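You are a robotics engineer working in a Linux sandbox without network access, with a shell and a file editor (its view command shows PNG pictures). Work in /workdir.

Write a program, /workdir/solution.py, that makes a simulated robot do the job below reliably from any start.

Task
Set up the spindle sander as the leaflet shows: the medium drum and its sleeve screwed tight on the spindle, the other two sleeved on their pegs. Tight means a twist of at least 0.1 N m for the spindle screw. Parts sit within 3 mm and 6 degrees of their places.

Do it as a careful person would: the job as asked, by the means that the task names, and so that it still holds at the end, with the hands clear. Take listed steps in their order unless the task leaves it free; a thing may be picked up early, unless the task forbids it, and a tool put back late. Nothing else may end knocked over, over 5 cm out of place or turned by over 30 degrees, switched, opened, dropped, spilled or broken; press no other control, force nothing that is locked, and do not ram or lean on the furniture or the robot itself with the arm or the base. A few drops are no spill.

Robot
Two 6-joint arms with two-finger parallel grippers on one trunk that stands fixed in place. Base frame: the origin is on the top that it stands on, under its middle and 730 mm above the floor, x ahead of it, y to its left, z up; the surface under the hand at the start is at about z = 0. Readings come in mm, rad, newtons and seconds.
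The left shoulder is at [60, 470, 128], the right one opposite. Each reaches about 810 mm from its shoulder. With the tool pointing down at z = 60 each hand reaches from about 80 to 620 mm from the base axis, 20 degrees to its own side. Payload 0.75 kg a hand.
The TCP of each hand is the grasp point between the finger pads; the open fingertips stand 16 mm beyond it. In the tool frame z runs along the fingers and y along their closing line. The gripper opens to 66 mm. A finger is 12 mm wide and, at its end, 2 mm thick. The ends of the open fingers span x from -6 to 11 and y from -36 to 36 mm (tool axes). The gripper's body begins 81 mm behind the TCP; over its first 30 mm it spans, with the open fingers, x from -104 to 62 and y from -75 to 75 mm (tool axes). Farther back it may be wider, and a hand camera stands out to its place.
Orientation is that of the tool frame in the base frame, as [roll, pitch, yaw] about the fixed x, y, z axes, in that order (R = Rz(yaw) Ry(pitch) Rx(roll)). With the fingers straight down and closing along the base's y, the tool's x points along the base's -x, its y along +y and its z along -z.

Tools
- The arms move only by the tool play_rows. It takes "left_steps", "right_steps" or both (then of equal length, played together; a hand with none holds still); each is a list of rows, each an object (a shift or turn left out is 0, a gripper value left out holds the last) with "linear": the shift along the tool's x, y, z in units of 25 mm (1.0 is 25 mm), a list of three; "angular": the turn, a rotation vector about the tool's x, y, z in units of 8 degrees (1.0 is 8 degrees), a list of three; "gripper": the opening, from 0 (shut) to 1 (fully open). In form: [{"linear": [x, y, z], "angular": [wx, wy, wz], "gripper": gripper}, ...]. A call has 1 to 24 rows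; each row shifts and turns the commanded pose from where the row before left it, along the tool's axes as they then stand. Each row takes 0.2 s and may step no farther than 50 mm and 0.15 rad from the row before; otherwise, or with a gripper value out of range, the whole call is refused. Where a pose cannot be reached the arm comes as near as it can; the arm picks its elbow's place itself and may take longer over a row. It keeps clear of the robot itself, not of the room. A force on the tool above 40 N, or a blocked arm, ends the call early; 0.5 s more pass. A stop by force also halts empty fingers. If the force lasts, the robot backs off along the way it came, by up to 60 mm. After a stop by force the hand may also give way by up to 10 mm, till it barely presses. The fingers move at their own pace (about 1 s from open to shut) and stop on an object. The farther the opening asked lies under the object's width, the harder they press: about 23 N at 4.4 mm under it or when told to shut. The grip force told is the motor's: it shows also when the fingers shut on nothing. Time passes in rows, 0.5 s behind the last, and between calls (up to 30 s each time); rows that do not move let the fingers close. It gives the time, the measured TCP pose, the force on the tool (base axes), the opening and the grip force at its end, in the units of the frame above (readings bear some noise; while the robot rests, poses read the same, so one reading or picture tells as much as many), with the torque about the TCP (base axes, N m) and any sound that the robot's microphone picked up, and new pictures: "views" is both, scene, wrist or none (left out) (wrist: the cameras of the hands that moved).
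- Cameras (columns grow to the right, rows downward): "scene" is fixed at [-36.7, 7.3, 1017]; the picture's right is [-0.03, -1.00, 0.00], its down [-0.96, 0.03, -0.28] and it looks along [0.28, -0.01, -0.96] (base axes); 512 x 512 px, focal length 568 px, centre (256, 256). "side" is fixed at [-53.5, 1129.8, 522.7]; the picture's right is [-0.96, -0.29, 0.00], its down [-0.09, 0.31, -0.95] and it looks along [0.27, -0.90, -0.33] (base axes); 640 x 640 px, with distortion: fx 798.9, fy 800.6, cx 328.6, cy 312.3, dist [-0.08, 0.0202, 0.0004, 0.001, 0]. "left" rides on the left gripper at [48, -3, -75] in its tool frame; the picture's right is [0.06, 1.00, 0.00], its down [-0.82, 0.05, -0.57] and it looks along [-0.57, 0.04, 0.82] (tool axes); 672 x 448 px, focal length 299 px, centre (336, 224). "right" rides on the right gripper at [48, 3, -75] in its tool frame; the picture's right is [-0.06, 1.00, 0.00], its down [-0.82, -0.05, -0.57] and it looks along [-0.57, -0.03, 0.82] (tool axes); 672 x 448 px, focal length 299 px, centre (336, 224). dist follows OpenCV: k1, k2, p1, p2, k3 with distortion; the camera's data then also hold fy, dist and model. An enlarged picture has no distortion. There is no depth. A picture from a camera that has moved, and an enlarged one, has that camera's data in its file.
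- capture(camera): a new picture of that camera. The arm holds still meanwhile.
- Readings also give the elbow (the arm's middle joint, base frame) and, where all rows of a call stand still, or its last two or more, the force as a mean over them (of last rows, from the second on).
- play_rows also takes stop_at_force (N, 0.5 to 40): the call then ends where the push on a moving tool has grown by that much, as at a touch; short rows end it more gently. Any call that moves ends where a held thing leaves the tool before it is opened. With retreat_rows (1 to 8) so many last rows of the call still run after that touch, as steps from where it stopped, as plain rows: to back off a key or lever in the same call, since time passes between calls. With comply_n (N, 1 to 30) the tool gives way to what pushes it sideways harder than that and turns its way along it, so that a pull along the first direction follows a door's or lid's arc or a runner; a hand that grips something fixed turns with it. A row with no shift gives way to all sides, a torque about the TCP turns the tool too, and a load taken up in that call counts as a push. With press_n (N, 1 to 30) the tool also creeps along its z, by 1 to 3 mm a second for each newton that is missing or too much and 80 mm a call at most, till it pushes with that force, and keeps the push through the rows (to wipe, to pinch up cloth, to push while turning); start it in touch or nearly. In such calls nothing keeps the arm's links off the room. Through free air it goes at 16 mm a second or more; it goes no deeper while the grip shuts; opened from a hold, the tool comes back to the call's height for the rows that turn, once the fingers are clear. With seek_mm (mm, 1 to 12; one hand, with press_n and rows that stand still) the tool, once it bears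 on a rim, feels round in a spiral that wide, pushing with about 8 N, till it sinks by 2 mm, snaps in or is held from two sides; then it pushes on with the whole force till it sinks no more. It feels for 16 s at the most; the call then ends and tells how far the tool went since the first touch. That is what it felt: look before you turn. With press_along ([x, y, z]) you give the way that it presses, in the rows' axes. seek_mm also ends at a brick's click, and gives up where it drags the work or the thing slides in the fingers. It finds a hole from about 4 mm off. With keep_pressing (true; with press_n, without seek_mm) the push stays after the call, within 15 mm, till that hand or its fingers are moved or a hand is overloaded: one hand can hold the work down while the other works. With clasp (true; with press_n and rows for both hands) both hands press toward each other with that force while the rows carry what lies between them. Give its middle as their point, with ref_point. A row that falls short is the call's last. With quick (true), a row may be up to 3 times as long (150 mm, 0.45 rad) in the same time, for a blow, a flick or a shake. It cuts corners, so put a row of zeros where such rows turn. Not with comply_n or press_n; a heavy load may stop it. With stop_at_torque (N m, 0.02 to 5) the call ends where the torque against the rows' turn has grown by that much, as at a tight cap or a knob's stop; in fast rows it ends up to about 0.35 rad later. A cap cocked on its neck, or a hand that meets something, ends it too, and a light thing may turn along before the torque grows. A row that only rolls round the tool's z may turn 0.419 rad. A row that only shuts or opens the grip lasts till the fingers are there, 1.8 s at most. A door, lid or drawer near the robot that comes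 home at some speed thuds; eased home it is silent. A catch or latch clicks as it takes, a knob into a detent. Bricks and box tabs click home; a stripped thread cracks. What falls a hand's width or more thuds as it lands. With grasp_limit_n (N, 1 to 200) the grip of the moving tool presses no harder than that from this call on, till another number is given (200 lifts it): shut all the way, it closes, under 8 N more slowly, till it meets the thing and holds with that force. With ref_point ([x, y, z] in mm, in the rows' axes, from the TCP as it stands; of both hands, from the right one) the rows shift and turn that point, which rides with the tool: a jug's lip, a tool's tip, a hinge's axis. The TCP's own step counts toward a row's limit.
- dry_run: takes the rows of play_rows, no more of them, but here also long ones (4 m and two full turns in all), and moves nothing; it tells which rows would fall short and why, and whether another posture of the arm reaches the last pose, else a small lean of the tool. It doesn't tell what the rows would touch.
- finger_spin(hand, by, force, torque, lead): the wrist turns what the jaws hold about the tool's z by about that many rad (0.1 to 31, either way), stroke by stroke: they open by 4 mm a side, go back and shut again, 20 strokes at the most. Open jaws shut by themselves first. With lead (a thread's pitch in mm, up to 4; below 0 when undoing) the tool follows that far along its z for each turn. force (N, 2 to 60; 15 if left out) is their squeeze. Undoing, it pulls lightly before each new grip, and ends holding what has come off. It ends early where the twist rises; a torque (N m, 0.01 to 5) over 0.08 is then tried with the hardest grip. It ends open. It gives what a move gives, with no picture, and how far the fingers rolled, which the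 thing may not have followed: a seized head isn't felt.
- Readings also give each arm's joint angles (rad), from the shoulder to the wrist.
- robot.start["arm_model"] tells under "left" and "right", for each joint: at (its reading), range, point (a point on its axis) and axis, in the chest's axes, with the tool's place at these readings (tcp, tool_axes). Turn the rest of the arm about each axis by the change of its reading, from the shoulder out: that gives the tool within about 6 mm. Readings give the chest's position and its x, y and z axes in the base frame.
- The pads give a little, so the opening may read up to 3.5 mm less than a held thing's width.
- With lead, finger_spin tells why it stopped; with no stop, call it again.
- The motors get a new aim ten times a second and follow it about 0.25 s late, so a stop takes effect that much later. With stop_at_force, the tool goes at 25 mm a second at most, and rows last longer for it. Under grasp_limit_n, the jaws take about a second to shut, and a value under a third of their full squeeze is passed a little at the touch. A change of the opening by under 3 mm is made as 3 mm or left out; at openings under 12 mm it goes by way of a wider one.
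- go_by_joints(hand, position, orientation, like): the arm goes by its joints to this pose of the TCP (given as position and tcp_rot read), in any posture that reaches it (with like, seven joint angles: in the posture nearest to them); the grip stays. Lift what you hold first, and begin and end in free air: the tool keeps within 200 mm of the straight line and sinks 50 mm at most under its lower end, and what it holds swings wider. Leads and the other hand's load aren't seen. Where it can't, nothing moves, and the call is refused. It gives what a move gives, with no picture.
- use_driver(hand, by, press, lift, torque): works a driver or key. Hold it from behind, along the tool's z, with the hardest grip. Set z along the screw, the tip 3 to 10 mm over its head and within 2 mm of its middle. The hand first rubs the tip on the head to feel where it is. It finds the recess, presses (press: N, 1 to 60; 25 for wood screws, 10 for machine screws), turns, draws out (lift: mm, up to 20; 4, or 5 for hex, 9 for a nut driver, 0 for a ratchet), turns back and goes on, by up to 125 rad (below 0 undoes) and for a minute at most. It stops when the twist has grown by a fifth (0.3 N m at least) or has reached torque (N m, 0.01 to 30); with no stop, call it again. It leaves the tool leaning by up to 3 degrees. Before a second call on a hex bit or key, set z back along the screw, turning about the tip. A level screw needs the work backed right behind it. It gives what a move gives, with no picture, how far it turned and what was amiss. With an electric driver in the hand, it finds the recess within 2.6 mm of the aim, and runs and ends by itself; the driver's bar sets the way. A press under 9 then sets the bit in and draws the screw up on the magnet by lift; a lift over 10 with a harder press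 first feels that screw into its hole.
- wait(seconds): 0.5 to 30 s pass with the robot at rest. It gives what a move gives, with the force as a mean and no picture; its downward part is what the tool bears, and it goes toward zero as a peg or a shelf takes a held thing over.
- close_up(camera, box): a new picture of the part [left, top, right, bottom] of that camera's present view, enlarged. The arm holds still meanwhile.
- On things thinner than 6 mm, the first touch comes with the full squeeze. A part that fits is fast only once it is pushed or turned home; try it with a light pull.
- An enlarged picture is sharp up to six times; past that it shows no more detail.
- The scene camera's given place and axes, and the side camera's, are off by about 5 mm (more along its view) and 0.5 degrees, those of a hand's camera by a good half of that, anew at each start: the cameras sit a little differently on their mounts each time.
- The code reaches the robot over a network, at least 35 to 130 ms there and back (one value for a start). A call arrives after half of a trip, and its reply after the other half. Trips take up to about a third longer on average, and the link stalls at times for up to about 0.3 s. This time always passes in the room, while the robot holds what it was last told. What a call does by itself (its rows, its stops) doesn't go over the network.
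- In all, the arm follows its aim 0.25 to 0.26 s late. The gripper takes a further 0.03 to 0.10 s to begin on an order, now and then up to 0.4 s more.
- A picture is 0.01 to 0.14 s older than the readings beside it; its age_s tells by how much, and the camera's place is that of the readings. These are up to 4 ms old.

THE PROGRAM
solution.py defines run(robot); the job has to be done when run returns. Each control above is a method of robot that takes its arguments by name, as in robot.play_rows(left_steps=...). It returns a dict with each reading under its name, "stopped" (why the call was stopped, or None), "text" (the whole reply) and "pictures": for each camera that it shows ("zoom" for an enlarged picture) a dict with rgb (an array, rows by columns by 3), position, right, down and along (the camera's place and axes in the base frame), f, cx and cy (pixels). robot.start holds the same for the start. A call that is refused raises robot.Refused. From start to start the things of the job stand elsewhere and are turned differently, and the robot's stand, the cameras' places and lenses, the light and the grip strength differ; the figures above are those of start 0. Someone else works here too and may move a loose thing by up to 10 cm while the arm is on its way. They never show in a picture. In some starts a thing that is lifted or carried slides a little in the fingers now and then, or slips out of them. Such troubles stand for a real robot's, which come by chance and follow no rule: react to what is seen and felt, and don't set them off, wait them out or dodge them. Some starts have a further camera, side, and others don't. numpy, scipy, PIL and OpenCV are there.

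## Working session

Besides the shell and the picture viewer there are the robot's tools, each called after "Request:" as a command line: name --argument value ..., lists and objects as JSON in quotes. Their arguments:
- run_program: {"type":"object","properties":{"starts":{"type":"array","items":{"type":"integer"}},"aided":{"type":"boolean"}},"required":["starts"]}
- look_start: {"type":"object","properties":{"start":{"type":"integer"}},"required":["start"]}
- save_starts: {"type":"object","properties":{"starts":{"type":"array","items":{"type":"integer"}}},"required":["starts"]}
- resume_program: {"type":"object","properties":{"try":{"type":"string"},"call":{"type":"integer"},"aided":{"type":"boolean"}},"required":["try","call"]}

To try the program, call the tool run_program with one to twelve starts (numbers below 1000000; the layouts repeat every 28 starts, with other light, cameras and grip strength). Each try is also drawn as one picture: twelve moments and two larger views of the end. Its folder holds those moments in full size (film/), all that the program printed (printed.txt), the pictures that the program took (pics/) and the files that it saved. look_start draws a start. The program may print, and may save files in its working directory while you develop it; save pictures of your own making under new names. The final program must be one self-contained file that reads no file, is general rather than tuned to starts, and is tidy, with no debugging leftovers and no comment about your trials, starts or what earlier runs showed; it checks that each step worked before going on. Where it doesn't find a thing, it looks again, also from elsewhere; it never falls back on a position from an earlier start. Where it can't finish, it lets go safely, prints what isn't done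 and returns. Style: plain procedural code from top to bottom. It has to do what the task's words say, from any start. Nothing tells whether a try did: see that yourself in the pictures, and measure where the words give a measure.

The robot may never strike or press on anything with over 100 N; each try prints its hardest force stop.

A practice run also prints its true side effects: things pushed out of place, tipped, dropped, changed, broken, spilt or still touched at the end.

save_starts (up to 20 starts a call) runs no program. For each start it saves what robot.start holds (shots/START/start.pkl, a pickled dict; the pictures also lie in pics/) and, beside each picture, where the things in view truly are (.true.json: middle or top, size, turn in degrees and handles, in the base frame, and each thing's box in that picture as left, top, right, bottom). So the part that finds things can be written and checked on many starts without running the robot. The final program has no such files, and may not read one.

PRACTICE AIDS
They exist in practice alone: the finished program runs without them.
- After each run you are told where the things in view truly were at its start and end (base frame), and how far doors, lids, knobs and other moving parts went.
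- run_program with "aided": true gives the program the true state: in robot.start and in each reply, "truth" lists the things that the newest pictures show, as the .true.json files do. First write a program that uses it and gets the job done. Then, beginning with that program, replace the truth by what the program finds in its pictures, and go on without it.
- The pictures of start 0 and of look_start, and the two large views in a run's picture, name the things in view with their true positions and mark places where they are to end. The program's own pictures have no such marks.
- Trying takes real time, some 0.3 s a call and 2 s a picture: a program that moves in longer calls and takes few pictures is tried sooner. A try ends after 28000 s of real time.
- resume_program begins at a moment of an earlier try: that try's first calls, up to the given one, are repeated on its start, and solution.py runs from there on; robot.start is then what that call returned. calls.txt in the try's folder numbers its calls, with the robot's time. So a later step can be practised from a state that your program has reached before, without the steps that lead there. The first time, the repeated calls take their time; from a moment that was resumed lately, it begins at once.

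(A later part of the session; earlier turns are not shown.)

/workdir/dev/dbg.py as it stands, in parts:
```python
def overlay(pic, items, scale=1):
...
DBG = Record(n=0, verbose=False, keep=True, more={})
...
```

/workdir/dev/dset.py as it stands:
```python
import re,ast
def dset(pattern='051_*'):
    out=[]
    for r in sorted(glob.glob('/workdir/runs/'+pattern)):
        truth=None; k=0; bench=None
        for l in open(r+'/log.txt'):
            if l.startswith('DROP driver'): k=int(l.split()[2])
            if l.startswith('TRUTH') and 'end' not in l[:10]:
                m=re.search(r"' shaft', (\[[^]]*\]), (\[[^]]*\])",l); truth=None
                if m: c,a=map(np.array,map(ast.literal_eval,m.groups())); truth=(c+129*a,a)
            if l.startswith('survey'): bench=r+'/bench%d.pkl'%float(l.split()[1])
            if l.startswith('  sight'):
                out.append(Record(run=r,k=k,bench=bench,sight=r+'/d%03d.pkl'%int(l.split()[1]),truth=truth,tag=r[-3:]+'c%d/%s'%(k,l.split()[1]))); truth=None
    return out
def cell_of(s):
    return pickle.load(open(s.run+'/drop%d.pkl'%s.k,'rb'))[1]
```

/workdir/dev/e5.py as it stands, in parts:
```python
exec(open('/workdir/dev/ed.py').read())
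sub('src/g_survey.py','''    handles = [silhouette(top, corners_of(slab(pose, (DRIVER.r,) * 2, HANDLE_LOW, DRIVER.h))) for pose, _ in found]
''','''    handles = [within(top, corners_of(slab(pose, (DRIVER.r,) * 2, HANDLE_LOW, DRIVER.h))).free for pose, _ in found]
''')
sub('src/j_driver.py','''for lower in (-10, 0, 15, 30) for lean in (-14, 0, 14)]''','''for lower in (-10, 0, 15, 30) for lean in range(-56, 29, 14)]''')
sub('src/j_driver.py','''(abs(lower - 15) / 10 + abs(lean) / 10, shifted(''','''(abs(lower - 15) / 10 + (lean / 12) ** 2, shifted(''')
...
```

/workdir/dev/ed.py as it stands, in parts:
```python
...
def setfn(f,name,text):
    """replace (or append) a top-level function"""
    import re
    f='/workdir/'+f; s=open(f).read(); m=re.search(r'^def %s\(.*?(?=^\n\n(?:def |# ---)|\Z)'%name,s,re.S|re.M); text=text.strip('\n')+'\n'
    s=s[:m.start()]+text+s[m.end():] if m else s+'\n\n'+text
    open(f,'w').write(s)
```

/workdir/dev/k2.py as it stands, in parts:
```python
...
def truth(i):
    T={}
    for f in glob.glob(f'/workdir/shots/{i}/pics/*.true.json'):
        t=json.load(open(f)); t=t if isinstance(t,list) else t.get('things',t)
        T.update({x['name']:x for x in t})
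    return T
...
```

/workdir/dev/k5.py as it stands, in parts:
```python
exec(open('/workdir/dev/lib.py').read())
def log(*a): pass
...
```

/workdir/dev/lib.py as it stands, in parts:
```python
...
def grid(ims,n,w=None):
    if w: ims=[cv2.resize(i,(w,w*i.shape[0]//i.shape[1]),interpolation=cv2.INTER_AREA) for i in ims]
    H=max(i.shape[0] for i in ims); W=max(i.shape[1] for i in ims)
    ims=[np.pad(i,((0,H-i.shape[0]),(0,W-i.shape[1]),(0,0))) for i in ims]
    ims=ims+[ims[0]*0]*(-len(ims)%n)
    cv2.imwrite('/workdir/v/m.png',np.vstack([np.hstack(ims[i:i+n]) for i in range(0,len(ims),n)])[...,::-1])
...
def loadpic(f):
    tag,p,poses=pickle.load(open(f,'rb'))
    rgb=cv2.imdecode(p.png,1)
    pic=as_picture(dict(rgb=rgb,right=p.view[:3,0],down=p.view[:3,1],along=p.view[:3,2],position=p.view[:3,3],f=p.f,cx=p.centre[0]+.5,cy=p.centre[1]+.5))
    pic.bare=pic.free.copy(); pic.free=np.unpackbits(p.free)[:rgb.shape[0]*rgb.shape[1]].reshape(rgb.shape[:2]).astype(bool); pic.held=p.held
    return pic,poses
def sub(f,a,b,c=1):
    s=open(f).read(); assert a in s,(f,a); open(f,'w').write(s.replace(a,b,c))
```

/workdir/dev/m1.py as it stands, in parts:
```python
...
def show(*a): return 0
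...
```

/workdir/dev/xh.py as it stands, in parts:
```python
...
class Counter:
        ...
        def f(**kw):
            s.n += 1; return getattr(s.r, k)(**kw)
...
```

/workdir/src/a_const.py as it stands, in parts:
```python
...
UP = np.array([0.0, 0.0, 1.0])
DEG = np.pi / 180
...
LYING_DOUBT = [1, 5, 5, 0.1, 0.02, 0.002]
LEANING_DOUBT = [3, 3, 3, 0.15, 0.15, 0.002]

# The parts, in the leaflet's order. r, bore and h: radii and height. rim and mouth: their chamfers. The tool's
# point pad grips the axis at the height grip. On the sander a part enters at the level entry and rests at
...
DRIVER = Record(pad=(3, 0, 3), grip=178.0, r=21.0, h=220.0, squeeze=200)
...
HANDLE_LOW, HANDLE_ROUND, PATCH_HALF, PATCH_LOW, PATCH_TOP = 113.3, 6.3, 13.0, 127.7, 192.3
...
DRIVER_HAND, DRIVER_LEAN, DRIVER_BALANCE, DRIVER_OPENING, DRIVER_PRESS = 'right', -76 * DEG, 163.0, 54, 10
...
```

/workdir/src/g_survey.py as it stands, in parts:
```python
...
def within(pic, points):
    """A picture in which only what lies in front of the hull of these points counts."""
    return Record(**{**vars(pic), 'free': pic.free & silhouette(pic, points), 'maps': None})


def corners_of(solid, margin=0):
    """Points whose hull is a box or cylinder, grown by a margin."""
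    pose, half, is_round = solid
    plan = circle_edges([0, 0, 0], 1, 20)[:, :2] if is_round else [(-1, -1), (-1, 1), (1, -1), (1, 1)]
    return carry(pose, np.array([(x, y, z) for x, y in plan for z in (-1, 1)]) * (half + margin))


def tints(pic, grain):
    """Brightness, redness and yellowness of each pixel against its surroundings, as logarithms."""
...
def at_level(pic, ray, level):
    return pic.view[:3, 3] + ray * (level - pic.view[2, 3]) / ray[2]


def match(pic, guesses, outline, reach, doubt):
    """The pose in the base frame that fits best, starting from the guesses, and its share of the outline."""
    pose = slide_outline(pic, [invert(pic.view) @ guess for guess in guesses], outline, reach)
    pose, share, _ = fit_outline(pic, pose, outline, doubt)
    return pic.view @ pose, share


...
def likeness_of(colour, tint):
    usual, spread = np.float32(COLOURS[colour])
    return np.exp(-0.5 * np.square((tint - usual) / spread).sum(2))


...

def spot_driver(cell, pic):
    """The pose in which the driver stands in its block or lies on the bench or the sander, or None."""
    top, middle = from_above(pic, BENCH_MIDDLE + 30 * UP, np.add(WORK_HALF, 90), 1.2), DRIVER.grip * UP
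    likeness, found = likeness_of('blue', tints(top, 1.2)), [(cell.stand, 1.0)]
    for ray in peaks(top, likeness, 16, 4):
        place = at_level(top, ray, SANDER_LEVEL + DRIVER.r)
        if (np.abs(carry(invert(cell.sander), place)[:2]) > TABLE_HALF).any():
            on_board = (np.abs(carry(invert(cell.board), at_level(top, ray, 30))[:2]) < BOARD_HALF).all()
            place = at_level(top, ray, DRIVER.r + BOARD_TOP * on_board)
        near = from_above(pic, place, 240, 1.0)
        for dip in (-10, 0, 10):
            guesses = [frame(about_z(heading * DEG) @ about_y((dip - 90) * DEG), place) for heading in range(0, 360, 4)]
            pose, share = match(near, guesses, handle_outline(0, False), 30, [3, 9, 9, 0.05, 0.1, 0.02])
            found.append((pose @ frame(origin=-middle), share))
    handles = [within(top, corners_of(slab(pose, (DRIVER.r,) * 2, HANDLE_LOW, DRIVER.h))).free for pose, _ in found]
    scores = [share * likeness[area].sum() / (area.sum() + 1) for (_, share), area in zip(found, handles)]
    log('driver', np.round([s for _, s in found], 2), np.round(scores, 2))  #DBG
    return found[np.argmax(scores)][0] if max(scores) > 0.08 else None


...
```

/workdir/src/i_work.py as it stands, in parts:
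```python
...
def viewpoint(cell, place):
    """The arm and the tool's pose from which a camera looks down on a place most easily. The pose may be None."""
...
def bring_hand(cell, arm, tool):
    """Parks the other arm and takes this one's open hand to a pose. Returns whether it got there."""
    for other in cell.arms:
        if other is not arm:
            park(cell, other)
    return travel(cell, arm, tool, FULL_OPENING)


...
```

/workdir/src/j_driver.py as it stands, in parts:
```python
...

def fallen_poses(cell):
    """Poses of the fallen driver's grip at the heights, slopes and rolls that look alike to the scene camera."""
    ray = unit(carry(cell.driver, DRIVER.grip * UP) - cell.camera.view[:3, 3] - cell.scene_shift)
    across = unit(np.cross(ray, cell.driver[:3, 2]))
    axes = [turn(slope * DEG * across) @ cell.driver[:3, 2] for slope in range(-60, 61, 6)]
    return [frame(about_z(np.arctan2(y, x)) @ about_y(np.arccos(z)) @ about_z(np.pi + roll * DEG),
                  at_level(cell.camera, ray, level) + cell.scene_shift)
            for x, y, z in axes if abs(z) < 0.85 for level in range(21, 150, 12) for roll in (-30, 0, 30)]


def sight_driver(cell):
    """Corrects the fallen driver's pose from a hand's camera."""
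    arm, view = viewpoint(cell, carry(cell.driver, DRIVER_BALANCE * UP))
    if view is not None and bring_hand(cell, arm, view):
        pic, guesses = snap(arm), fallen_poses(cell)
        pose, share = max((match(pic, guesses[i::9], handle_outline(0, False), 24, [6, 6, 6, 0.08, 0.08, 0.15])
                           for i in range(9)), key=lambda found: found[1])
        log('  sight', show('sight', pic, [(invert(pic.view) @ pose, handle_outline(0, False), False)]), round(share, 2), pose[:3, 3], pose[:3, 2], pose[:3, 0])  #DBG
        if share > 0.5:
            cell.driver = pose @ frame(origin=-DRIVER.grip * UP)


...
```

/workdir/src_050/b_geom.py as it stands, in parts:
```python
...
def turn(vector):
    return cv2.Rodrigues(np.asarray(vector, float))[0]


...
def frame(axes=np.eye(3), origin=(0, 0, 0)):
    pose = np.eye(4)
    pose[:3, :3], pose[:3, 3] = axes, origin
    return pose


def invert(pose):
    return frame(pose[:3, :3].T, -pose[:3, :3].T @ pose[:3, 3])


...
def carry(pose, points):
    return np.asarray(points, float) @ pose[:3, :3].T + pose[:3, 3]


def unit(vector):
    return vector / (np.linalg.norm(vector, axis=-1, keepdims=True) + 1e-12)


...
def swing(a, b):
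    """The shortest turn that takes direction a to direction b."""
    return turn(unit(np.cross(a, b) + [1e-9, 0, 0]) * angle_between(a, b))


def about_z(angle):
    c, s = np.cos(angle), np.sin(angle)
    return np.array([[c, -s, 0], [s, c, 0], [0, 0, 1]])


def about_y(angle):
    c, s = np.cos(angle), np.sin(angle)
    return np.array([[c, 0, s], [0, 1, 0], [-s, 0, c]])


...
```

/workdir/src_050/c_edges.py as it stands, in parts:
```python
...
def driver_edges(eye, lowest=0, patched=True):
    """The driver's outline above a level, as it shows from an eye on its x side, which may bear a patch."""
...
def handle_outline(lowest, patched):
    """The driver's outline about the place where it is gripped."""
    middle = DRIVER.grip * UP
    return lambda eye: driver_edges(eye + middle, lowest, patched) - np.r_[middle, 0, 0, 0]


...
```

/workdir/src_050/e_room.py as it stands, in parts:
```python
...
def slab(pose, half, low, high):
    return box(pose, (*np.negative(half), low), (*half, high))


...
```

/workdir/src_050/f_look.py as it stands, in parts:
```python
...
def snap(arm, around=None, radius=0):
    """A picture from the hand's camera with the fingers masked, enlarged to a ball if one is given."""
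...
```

View /workdir/v/m.png

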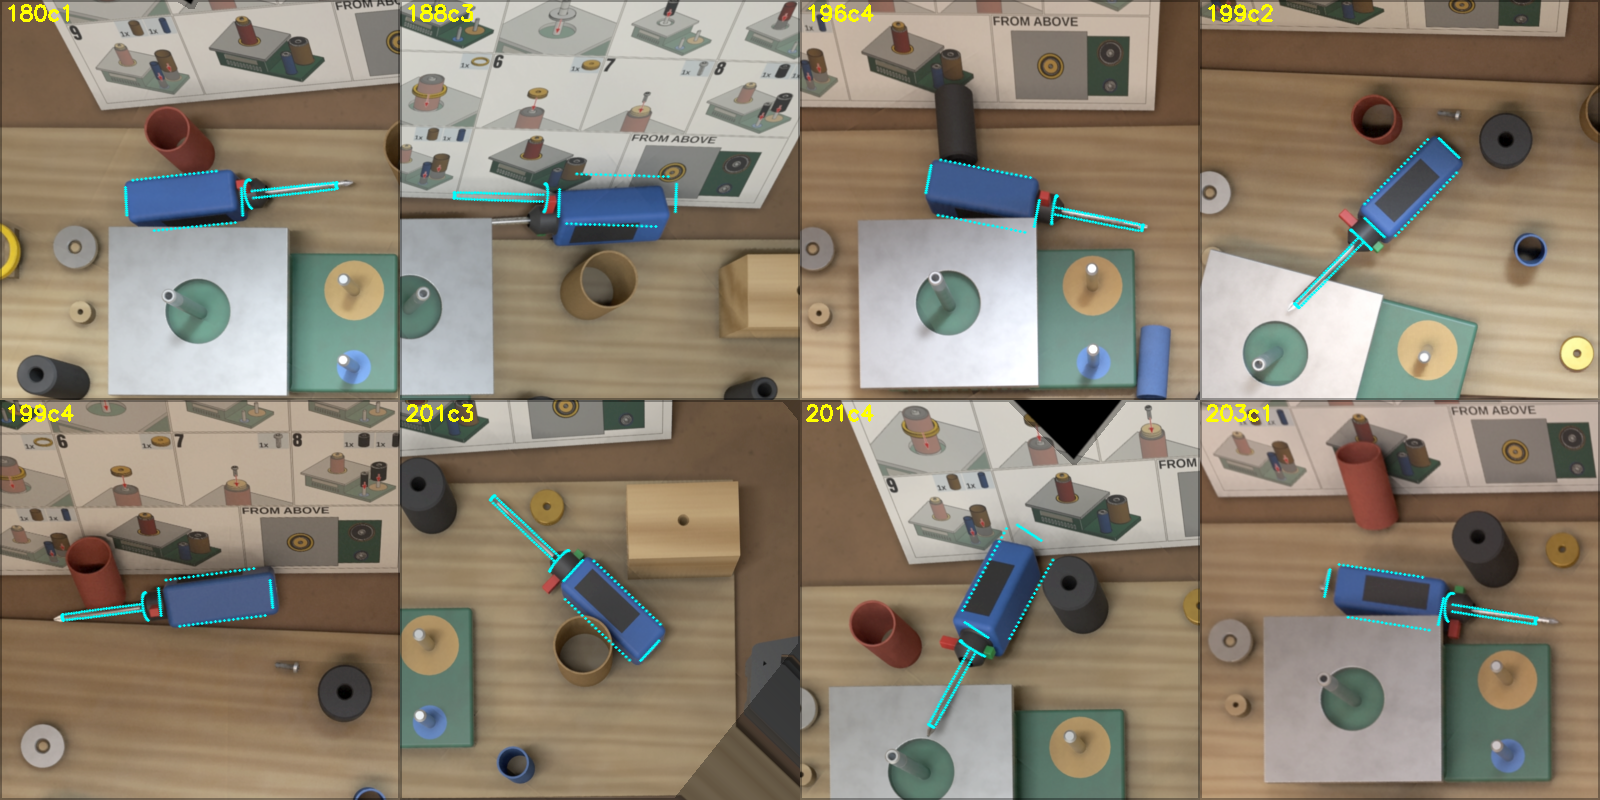

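```bash
cd /workdir && awk '/DROP driver 4/,/RESULT 4/' runs/051_start199/log.txt | grep -v "^travel\|sink\|^sander\|^survey" | cut -c1-150 | head -48; echo; awk '/DROP driver 4/,/RESULT 4/' runs/051_start196/log.txt | grep -v "^travel\|^sander\|^survey" | cut -c1-150 | head -26
```

```text
DROP driver 4 0.39 791.7
TRUTH
dump drop4 call 379
driver [1.   0.51 0.54 0.6  0.3  0.4  0.37 0.28 0.44 0.36] [0.   0.25 0.27 0.29 0.02 0.01 0.01 0.01 0.01 0.  ]
===== driver 0 [538.81 -18.59  21.62] [ 0.1  -0.98  0.16] 802.3
  sight 61 0.78 [544.02 -13.63  13.79] [ 0.12 -0.99  0.04] [-0.43 -0.02  0.9 ]
plan driver 33.6 right False [ 19.06   0.   161.76] [-0.88  0.   -0.47] 1.0 827.0
  driver 62 True 0.57 [17.11  3.14 11.01] [-0.48 -0.49 -2.11]
  driver 63 False 0.75 [17.13  3.12 11.  ] [-0.47 -0.47 -2.07]
  driver 64 True 0.59 [-0.68 -0.11  0.05] [-0.26 -0.41 -1.21]
  driver 65 False 0.88 [-0.8  -0.11  0.47] [-0.26 -0.83 -1.16]
  at driver [ 1.98 -5.72 -2.15] [-5.4 -3.4  0.8]
  width -0.2
  driver 66 True 0.44 [0.55 1.95 3.55] [ 0.75 -1.19  0.52]
  driver 67 False 0.64 [0.53 1.9  3.67] [ 0.77 -1.2   0.92]
  driver 68 True 0.45 [-2.26  0.59  1.61] [ 1.32 -3.36  1.48]
  driver 69 False 0.71 [ 6.81  3.95 -2.91] [-2.43  7.61  1.46]
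  driver 70 True 0.45 [ 2.02  1.92 -1.94] [-2.22  1.75  1.08]
  driver 71 False 0.92 [ 3.98  3.25 11.74] [-2.3   2.03  0.81]
put down driver [ 252.71 -493.33   33.  ] [0. 1. 0.] 4.360391344090239
STOP 854.9 right stopped in row 5 (right hand): the held thing left the tool; the commanded pose is now the measured one
shun right
driver [1.   0.65 0.76 0.71 0.44 0.49 0.51 0.29 0.35 0.3  0.46 0.29 0.38] [0.   0.26 0.31 0.29 0.18 0.2  0.21 0.02 0.01 0.02 0.01 0.01 0.  ]
===== driver 1 [486.52   7.25  34.15] [ 0.18 -0.98 -0.01] 869.3
  sight 72 0.63 [481.18  11.79  33.47] [ 0.15 -0.98  0.14] [-0.49  0.05  0.87]
plan driver 6.5 right True [  3.64   0.   170.81] [-0.97  0.   -0.24] 1.0 894.7
  driver 73 True 0.5 [ 3.76 -2.26  8.08] [-0.87 -5.64 -4.46]
  driver 74 False 0.72 [11.1  -1.07 15.69] [-1.56 -4.31  0.28]
  driver 75 True 0.49 [-3.66 -0.02  2.32] [-0.08 -2.09 -0.22]
  driver 76 False 0.69 [-3.46 -0.07  0.5 ] [-0.1  -0.99 -0.32]
  at driver [-6.85  4.15 -2.48] [-3.3 -5.3  5.9]
  width -42.0
  driver 77 True 0.26 [ 1.23  1.45 -8.2 ] [0.74 3.14 0.48]
  driver 78 False 0.3 [ 3.86 -0.5  -8.37] [ 0.33 -4.01 -0.  ]
  driver 79 True 0.67 [21.83 -2.83  0.04] [-1.41  8.9   0.08]
  driver 80 False 0.72 [14.1  -5.2  14.74] [-1.26  9.04  0.2 ]
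shun right
driver [1.   0.52 0.56 0.62 0.34 0.52 0.48 0.28 0.35 0.35 0.44 0.48 0.34] [0.   0.26 0.27 0.3  0.15 0.11 0.18 0.02 0.01 0.02 0.01 0.01 0.  ]
===== driver 2 [522.27  19.83  21.95] [ 0.11 -0.98  0.17] 942.3
  sight 81 0.8 [518.1   15.69  27.91] [ 0.14 -0.99 -0.08] [ 0.46 -0.    0.89]
plan driver inf left False [  0.22   0.   138.76] [-0.74  0.    0.67] 1.0 969.7
plan screw 14.5 right 0 969.7 [  0.49   0.86   0.15 360.9  -37.83  14.87]
  part screw 82 0.66 [466.41 -79.17  18.51] [ 0.19 -2.13  1.87] [-0.16 -0.98  0.15] [0.66 0.66]
  over 83 [0.52 0.09 0.07]
  shifts {'large drum': 4, 'small drum': 18, 'screw': 4}
  part screw 84 0.77 [466.65 -79.14  16.59] [-3.66 -1.87 -0.05] [-0.17 -0.98  0.14] [0.77 0.77]
  part screw 85 0.7 [465.54 -77.66  17.3 ] [-1.11  1.48  0.71] [-0.16 -0.98  0.14] [0.69 0.7 ]
  pick miss [0.43 0.7  2.24]

DROP driver 4 0.56 373.6
TRUTH
dump drop4 call 188
driver [1.   0.53 0.49 0.46 0.46 0.47 0.56 0.28 0.23 0.28] [0.   0.23 0.21 0.2  0.21 0.22 0.27 0.05 0.04 0.05]
===== driver 0 [405.3   -6.6   32.67] [0.12 0.98 0.18] 384.1
  sight 42 0.69 [400.57  -7.02  37.71] [0.2  0.98 0.  ] [ 0.23 -0.05  0.97]
plan driver 28.2 right False [ 18.64   0.   165.19] [-0.97  0.    0.24] -1.0 407.5
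  driver 43 True 0.46 [-2.86  2.2  -3.27] [ 0.48  0.1  -0.07]
  driver 44 False 0.75 [-4.49  1.99  1.89] [ 0.78 -3.03 -0.11]
  driver 45 True 0.47 [ 0.8   0.66 -4.71] [-0.44  1.26  0.23]
  driver 46 False 0.82 [ 0.4   0.76 -2.  ] [-0.42  0.8  -0.07]
   sink -2.5 -1.8 [3.  2.6 0.5]
  at driver [ 1.9  -5.27  3.85] [3.  2.6 0.5]
  width 3.5
  driver 47 True 0.5 [0.26 1.55 0.82] [-0.79  1.38 -0.86]
  driver 48 False 0.7 [0.48 1.4  7.61] [-0.79  1.37  0.65]
  driver 49 True 0.51 [ 11.28  -2.19 -19.09] [ 0.12 -1.11  1.33]
  driver 50 False 0.74 [ 0.18  1.38 -1.4 ] [-0.79  1.34  0.04]
shun right
driver [1.   0.51 0.48 0.51 0.44 0.53 0.56 0.25 0.35 0.31] [0.   0.22 0.2  0.22 0.21 0.25 0.27 0.04 0.06 0.05]
===== driver 1 [406.91  -6.73  32.42] [0.12 0.98 0.17] 451.8
  sight 51 0.68 [400.04  -5.15  40.4 ] [0.17 0.98 0.08] [-0.03 -0.07  1.  ]
plan driver inf left False [  0.22   0.   138.76] [-0.74  0.    0.67] 1.0 477.4
plan medium drum 24.0 left -90 477.4 [  0.     1.     0.   435.93 289.42  31.05]
  part medium drum 52 0.79 [471.43   7.03  29.53] [ 3.88 -0.06 -1.49] [ 1.    0.06 -0.01] [0.79]
  shifts {'medium drum': 4}
```

```bash
cd /workdir && cat > /tmp/s5.py <<'EOF'
exec(open('/workdir/dev/lib.py').read()); exec(open('/workdir/dev/dset.py').read())
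log=lambda *a:None
D=dset(); ims=[]
for s in D:
    pic,poses=loadpic(s.sight); p=pic.view@poses[0]
    line=[l for l in open(s.run+'/log.txt') if l.startswith('  sight %s '%s.tag.split('/')[1])][0].split()
    odd=abs(p[2,2])>0.3 or p[2,3]>55 or float(line[2])<0.62
    if odd:
        im=overlay(pic,[(poses[0],handle_outline(0,False),False)])
        cv2.putText(im,'%s %s z%d %.2f'%(s.tag,line[2],p[2,3],p[2,2]),(5,30),0,1.0,(255,255,0),2); ims.append(im)
print(len(D),len(ims)); grid(ims,5,380)
EOF
python3 /tmp/s5.py
```

```text
57 11
```

View /workdir/v/m.png

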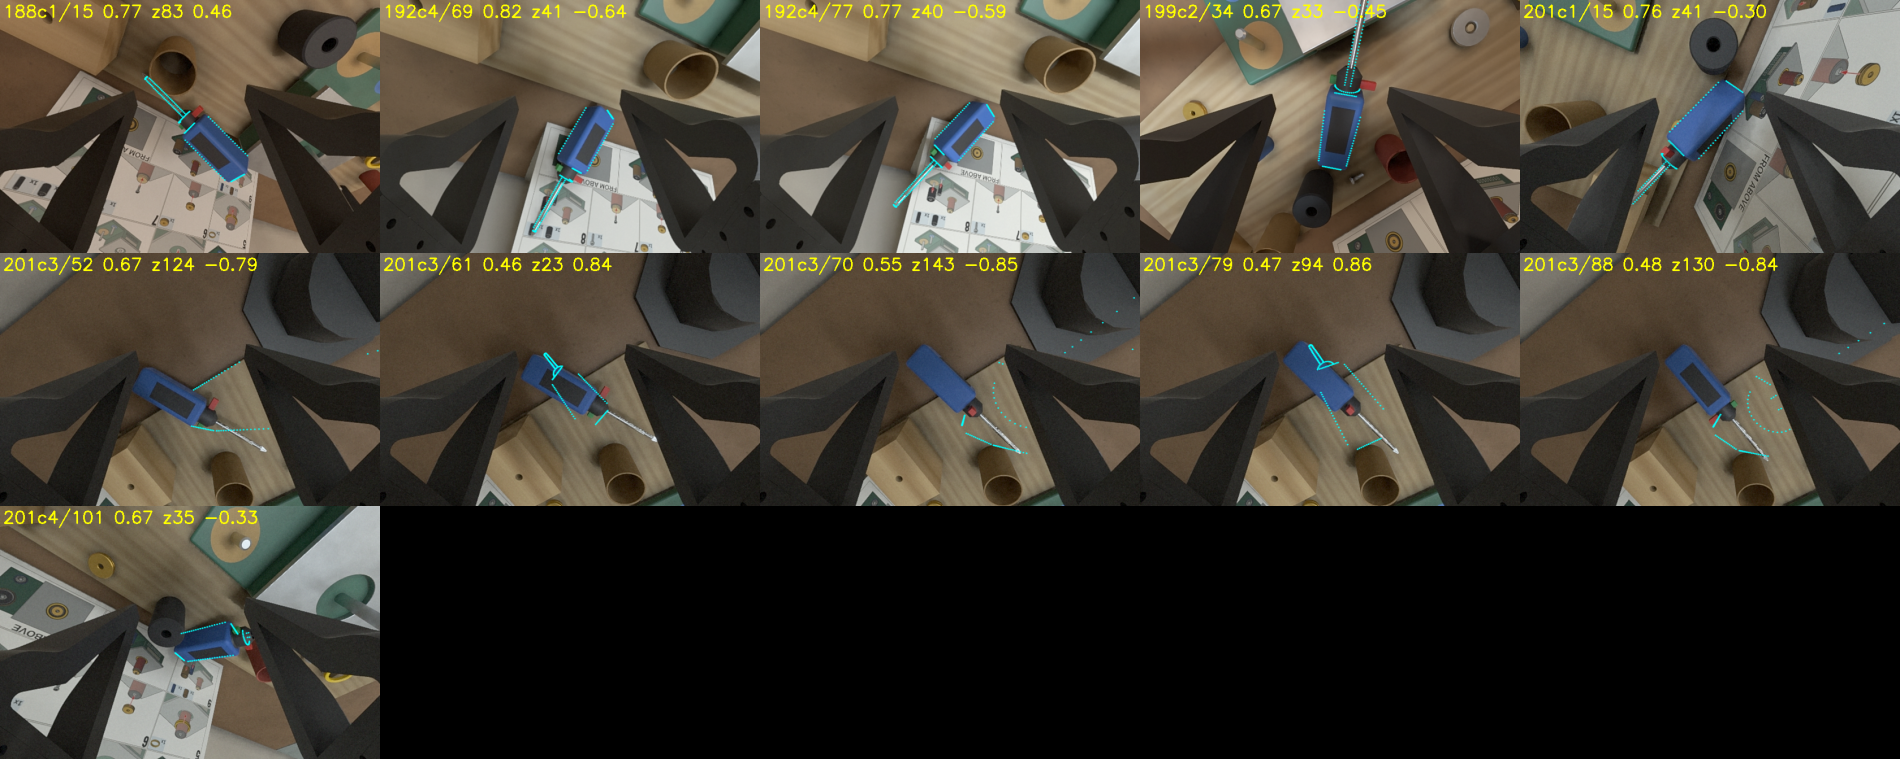

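```bash
cd /workdir && cp -r src src_051 && cat > /tmp/e1.py <<'EOF'
exec(open('/workdir/dev/ed.py').read())
sub('src/g_survey.py','''def spot_driver(cell, pic):''','''def handle_colour(pic, likeness, driver):
    """How much of its colour a picture shows where the driver's handle would be."""
    area = within(pic, corners_of(slab(driver, (DRIVER.r,) * 2, HANDLE_LOW, DRIVER.h))).free
    return likeness[area].sum() / (area.sum() + 1)


def spot_driver(cell, pic):''')
sub('src/g_survey.py','''    handles = [within(top, corners_of(slab(pose, (DRIVER.r,) * 2, HANDLE_LOW, DRIVER.h))).free for pose, _ in found]
    scores = [share * likeness[area].sum() / (area.sum() + 1) for (_, share), area in zip(found, handles)]
''','''    scores = [share * handle_colour(top, likeness, pose) for pose, share in found]
''')
setfn('src/j_driver.py','fallen_poses','''def fallen_poses(cell, end):
    """Poses of the fallen driver's grip that look alike to the scene camera, with its tip at either end."""
    middle = (HANDLE_LOW + DRIVER.h) / 2
    ray = unit(carry(cell.driver, middle * UP) - cell.camera.view[:3, 3] - cell.scene_shift)
    across = unit(np.cross(ray, cell.driver[:3, 2]))
    axes = [end * turn(slope * DEG * across) @ cell.driver[:3, 2] for slope in range(-60, 61, 6)]
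    return [frame(about_z(np.arctan2(axis[1], axis[0])) @ about_y(np.arccos(axis[2])) @ about_z(np.pi + roll * DEG),
                  at_level(cell.camera, ray, level) + cell.scene_shift + (DRIVER.grip - middle) * axis)
            for axis in axes if abs(axis[2]) < 0.85 for level in range(21, 150, 12) for roll in (-30, 0, 30)]
''')
setfn('src/j_driver.py','sight_driver','''def match_fallen(cell, pic):
    """The fallen driver's pose as a hand's camera shows it, or None."""
    likeness, found = likeness_of('blue', tints(pic, 0.5)), [(0.45, None)]
    for end, first in product((1, -1), range(7)):
        pose, share = match(pic, fallen_poses(cell, end)[first::7], handle_outline(0, False), 24, FALLEN_DOUBT)
        pose = pose @ frame(origin=-DRIVER.grip * UP)
        found.append((share * min(handle_colour(pic, likeness, pose) / 0.3, 1) + 0.03 * end, pose))
        DBG.more[len(found)] = share, handle_colour(pic, likeness, pose)  #DBG
    DBG.found = found  #DBG
    return max(found, key=lambda choice: choice[0])[1]


def sight_driver(cell):
    """Corrects the fallen driver's pose from a hand's camera."""
    arm, view = viewpoint(cell, carry(cell.driver, DRIVER_BALANCE * UP))
    if view is not None and bring_hand(cell, arm, view):
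        pic = snap(arm)
        pose = match_fallen(cell, pic)
        cell.driver = cell.driver if pose is None else pose
        log('  sight', show('sight', pic, [(invert(pic.view) @ cell.driver @ frame(origin=DRIVER.grip * UP), handle_outline(0, False), False)]), round(max(f[0] for f in DBG.found), 2), carry(cell.driver, DRIVER.grip * UP), cell.driver[:3, 2], cell.driver[:3, 0])  #DBG
''')
sub('src/a_const.py','''LEANING_DOUBT = [3, 3, 3, 0.15, 0.15, 0.002]
''','''LEANING_DOUBT = [3, 3, 3, 0.15, 0.15, 0.002]
FALLEN_DOUBT = [6, 6, 6, 0.08, 0.08, 0.15]
''')
EOF
python3 /tmp/e1.py && cat > /tmp/s6.py <<'EOF'
exec(open('/workdir/dev/lib.py').read()); exec(open('/workdir/dev/dset.py').read())
log=lambda *a:None
import time
D=dset(); part=int(sys.argv[1]); out=[]
for s in D[part::2]:
    lines=open(s.run+'/log.txt').read().split('\n'); i=[k for k,l in enumerate(lines) if l.startswith('  sight %s '%s.tag.split('/')[1])][0]
    l=[l for l in lines[:i] if l.startswith('===== driver')][-1]; g,a=[np.array(x.split(),float) for x in re.findall(r'\[([^]]*)\]',l)]
    a=unit(a); cell=cell_of(s); cell.driver=frame(swing(UP,a),g-a*DRIVER.grip)
    pic,poses=loadpic(s.sight); old=pic.view@poses[0]@frame(origin=-DRIVER.grip*UP); t=time.time()
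    p=match_fallen(cell,pic); k=int(np.argmax([f[0] for f in DBG.found]))
    print(s.tag, 'None' if p is None else (np.round(DBG.more[k+1],2), k>7, np.linalg.norm(carry(p-old,[[0,0,0],[0,0,165]]),axis=1).round(), '' if s.truth is None else (np.linalg.norm(carry(p,178*UP)-s.truth[0]).round(), np.linalg.norm(carry(old,178*UP)-s.truth[0]).round())), 'rev',round(max(f[0] for f in DBG.found[8:]),2),'fwd',round(max(f[0] for f in DBG.found[1:8]),2), round(time.time()-t),flush=True)
EOF
export OMP_NUM_THREADS=1 OPENBLAS_NUM_THREADS=1; (python3 /tmp/s6.py 0 > /tmp/o0 2>&1 &  python3 /tmp/s6.py 1 > /tmp/o1 2>&1; wait); sort /tmp/o0 /tmp/o1 | sed 's/array//g;s/np.float64//g'
```

```text
180c1/15 (([0.77, 0.5 ]), False, ([0., 3.]), '') rev 0.46 fwd 0.8 5
180c1/20 (([0.65, 0.56]), False, ([ 5., 24.]), '') rev 0.46 fwd 0.68 6
184c1/15 (([0.84, 0.46]), False, ([0., 0.]), ((9.0), (9.0))) rev 0.49 fwd 0.87 5
184c2/21 (([0.88, 0.46]), False, ([0., 0.]), '') rev 0.69 fwd 0.91 5
184c3/32 (([0.81, 0.63]), False, ([4., 1.]), '') rev 0.6 fwd 0.84 5
184c4/42 (([0.92, 0.59]), False, ([8., 1.]), '') rev 0.59 fwd 0.95 5
188c1/15 (([0.75, 0.51]), False, ([0., 0.]), '') rev 0.56 fwd 0.78 4
188c2/21 (([0.89, 0.58]), False, ([8., 3.]), '') rev 0.53 fwd 0.92 5
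188c3/34 (([0.72, 0.47]), False, ([1., 0.]), '') rev 0.75 fwd 0.75 5
188c3/39 (([0.81, 0.51]), True, ([337.,  20.]), '') rev 0.78 fwd 0.76 5
192c1/15 (([0.88, 0.43]), False, ([15.,  2.]), ((5.0), (5.0))) rev 0.9 fwd 0.91 4
192c1/24 (([0.8 , 0.52]), False, ([29.,  4.]), '') rev 0.47 fwd 0.83 5
192c2/41 (([0.99, 0.54]), False, ([8., 0.]), '') rev 0.77 fwd 1.02 5
192c3/56 (([0.78, 0.37]), False, ([0., 0.]), ((6.0), (6.0))) rev 0.51 fwd 0.81 6
192c3/63 (([0.88, 0.36]), False, ([13.,  1.]), '') rev 0.81 fwd 0.91 4
192c4/69 (([0.84, 0.43]), False, ([8., 1.]), '') rev 0.4 fwd 0.87 5
192c4/77 (([0.71, 0.46]), False, ([11., 10.]), '') rev 0.05 fwd 0.74 4
192c4/86 (([0.85, 0.37]), False, ([0., 0.]), '') rev 0.43 fwd 0.88 5
196c1/15 (([0.82, 0.59]), False, ([0., 0.]), ((7.0), (7.0))) rev 0.66 fwd 0.85 6
196c2/30 (([0.93, 0.36]), False, ([1., 0.]), ((4.0), (4.0))) rev 0.54 fwd 0.96 5
196c3/36 (([0.96, 0.35]), False, ([0., 0.]), '') rev 0.7 fwd 0.99 5
196c4/42 (([0.7 , 0.52]), False, ([11.,  4.]), '') rev 0.52 fwd 0.73 5
196c4/51 (([0.73, 0.53]), False, ([9., 6.]), '') rev 0.56 fwd 0.76 5
196c4/56 (([0.75, 0.53]), False, ([1., 0.]), '') rev 0.52 fwd 0.78 6
199c1/15 (([0.71, 0.22]), False, ([5., 1.]), ((5.0), (5.0))) rev 0.45 fwd 0.55 5
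199c1/20 (([0.83, 0.34]), False, ([1., 2.]), '') rev 0.4 fwd 0.86 5
199c2/26 (([0.72, 0.27]), False, ([6., 3.]), '') rev 0.63 fwd 0.67 5
199c2/34 (([0.75, 0.35]), False, ([27., 12.]), '') rev 0.52 fwd 0.78 6
199c2/39 (([0.88, 0.37]), False, ([2., 0.]), '') rev 0.82 fwd 0.91 5
199c3/45 (([0.85, 0.51]), False, ([1., 1.]), '') rev 0.62 fwd 0.88 4
199c3/50 (([0.97, 0.29]), False, ([3., 2.]), '') rev 0.73 fwd 0.96 4
199c3/55 (([0.7 , 0.35]), False, ([13., 19.]), '') rev 0.62 fwd 0.73 5
199c4/61 (([0.81, 0.6 ]), False, ([20., 26.]), '') rev 0.61 fwd 0.84 5
199c4/72 (([0.71, 0.34]), True, ([318.,  27.]), '') rev 0.68 fwd 0.65 5
199c4/81 (([0.79, 0.47]), False, ([0., 0.]), '') rev 0.5 fwd 0.82 5
199c4/87 (([0.73, 0.48]), False, ([0., 0.]), '') rev 0.56 fwd 0.76 5
201c1/15 (([0.75, 0.49]), False, ([0., 0.]), ((9.0), (9.0))) rev 0.56 fwd 0.78 5
201c1/24 (([0.85, 0.4 ]), True, ([331.,   4.]), '') rev 0.82 fwd 0.69 5
201c2/41 (([0.77, 0.35]), False, ([27., 36.]), ((43.0), (10.0))) rev 0.46 fwd 0.8 5
201c3/47 (([0.91, 0.34]), False, ([6., 1.]), ((10.0), (10.0))) rev 0.74 fwd 0.94 4
201c3/52 None rev 0.21 fwd 0.18 5
201c3/61 None rev 0.1 fwd 0.35 5
201c3/70 (([0.66, 0.33]), True, ([401.,  85.]), '') rev 0.63 fwd 0.46 5
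201c3/79 (([0.75, 0.23]), True, ([138.,  19.]), '') rev 0.55 fwd 0.26 5
201c3/88 None rev 0.3 fwd 0.28 5
201c3/95 (([0.7 , 0.28]), False, ([5., 1.]), '') rev 0.63 fwd 0.7 5
201c4/101 (([0.63, 0.49]), False, ([22.,  4.]), '') rev 0.41 fwd 0.66 5
201c4/106 (([0.92, 0.38]), False, ([6., 1.]), '') rev 0.2 fwd 0.95 5
201c4/111 (([0.92, 0.38]), False, ([0., 0.]), '') rev 0.07 fwd 0.95 5
201c4/116 (([0.9 , 0.39]), False, ([4., 0.]), '') rev 0.03 fwd 0.93 5
201c4/121 (([0.89, 0.39]), False, ([0., 0.]), '') rev 0.2 fwd 0.92 5
201c4/126 (([0.92, 0.39]), False, ([10.,  1.]), '') rev 0.19 fwd 0.95 5
201c4/131 (([0.9 , 0.39]), False, ([0., 0.]), '') rev 0.05 fwd 0.93 5
203c1/15 (([0.82, 0.43]), False, ([0., 0.]), '') rev 0.63 fwd 0.85 5
203c1/18 (([0.8 , 0.36]), False, ([7., 0.]), '') rev 0.62 fwd 0.83 5
203c1/21 (([0.77, 0.36]), False, ([33., 19.]), '') rev 0.63 fwd 0.8 5
203c1/26 (([0.79, 0.45]), False, ([0., 0.]), '') rev 0.63 fwd 0.82 5
```

```bash
cd /workdir && cat > /tmp/e2.py <<'EOF'
exec(open('/workdir/dev/ed.py').read())
setfn('src/j_driver.py','fallen_poses','''def fallen_poses(cell):
    """Poses of the fallen driver's grip at the heights, slopes and rolls that look alike to the scene camera."""
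    ray = unit(carry(cell.driver, DRIVER.grip * UP) - cell.camera.view[:3, 3] - cell.scene_shift)
    across = unit(np.cross(ray, cell.driver[:3, 2]))
    axes = [turn(slope * DEG * across) @ cell.driver[:3, 2] for slope in range(-60, 61, 6)]
    return [frame(about_z(np.arctan2(y, x)) @ about_y(np.arccos(z)) @ about_z(np.pi + roll * DEG),
                  at_level(cell.camera, ray, level) + cell.scene_shift)
            for x, y, z in axes if abs(z) < 0.85 for level in range(21, 150, 12) for roll in (-30, 0, 30)]
''')
setfn('src/j_driver.py','match_fallen','''def match_fallen(cell, pic):
    """The fallen driver's pose as a hand's camera shows it, or None."""
    likeness, guesses, found = likeness_of('blue', tints(pic, 0.5)), fallen_poses(cell), []
    for first in range(9):
        pose, share = match(pic, guesses[first::9], handle_outline(0, False), 24, FALLEN_DOUBT)
        pose = pose @ frame(origin=-DRIVER.grip * UP)
        found.append((share * min(handle_colour(pic, likeness, pose) / 0.22, 1), pose))
    score, pose = max(found, key=lambda choice: choice[0])
    DBG.found = found  #DBG
    return pose if score > 0.58 else spot_driver(cell, pic)
''')
EOF
python3 /tmp/e2.py && cat > /tmp/s6.py <<'EOF'
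exec(open('/workdir/dev/lib.py').read()); exec(open('/workdir/dev/dset.py').read())
log=lambda *a:None
import time
D=dset(); ims=[]
for s in D:
    if not s.tag.startswith('201c3') and not s.tag.startswith('199c1'): continue
    lines=open(s.run+'/log.txt').read().split('\n'); i=[k for k,l in enumerate(lines) if l.startswith('  sight %s '%s.tag.split('/')[1])][0]
    l=[l for l in lines[:i] if l.startswith('===== driver')][-1]; g,a=[np.array(x.split(),float) for x in re.findall(r'\[([^]]*)\]',l)]
    a=unit(a); cell=cell_of(s); cell.driver=frame(swing(UP,a),g-a*DRIVER.grip)
    pic,poses=loadpic(s.sight); old=pic.view@poses[0]@frame(origin=-DRIVER.grip*UP); t=time.time()
    p=match_fallen(cell,pic)
    print(s.tag, g, a, round(max(f[0] for f in DBG.found),2), p if p is None else carry(p,178*UP))
    ims.append(overlay(pic,[] if p is None else [(invert(pic.view)@p,lambda e:driver_edges(e,0,False),False)]))
grid(ims,5,380)
EOF
python3 /tmp/s6.py
```

```text
199c1/15 [ 93.88 230.7   21.96] [-0.02 -1.   -0.01] 0.72 [101.53 222.67  40.73]
199c1/20 [373.91 -55.11  31.99] [ 0.   -1.    0.07] 0.83 [371.41 -55.98  34.62]
201c3/47 [ 356.83 -327.45   32.27] [-0.68 -0.73 -0.06] 0.89 [ 359.3  -326.12   34.29]
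201c3/52 [ 297.78 -450.84   33.02] [0.87 0.46 0.18] 0.2 [ 340.   -464.97   20.92]
201c3/61 [ 309.51 -436.75   33.05] [-0.1   0.98  0.18] 0.54 [ 345.23 -478.18   20.12]
201c3/70 [ 302.86 -440.32   33.04] [ 0.17  0.99 -0.  ] 0.48 [ 317.06 -463.16   31.53]
201c3/79 [ 303.26 -439.79   33.06] [ 0.11  0.99 -0.  ] 0.4 [ 317.78 -463.24   30.58]
201c3/88 [ 291.11 -445.39   33.04] [ 0.37  0.91 -0.18] 0.44 [ 308.18 -489.53   27.46]
201c3/95 [ 307.57 -487.39   24.02] [ 0.12 -0.98 -0.16] 0.71 [ 310.21 -494.56   19.85]
```

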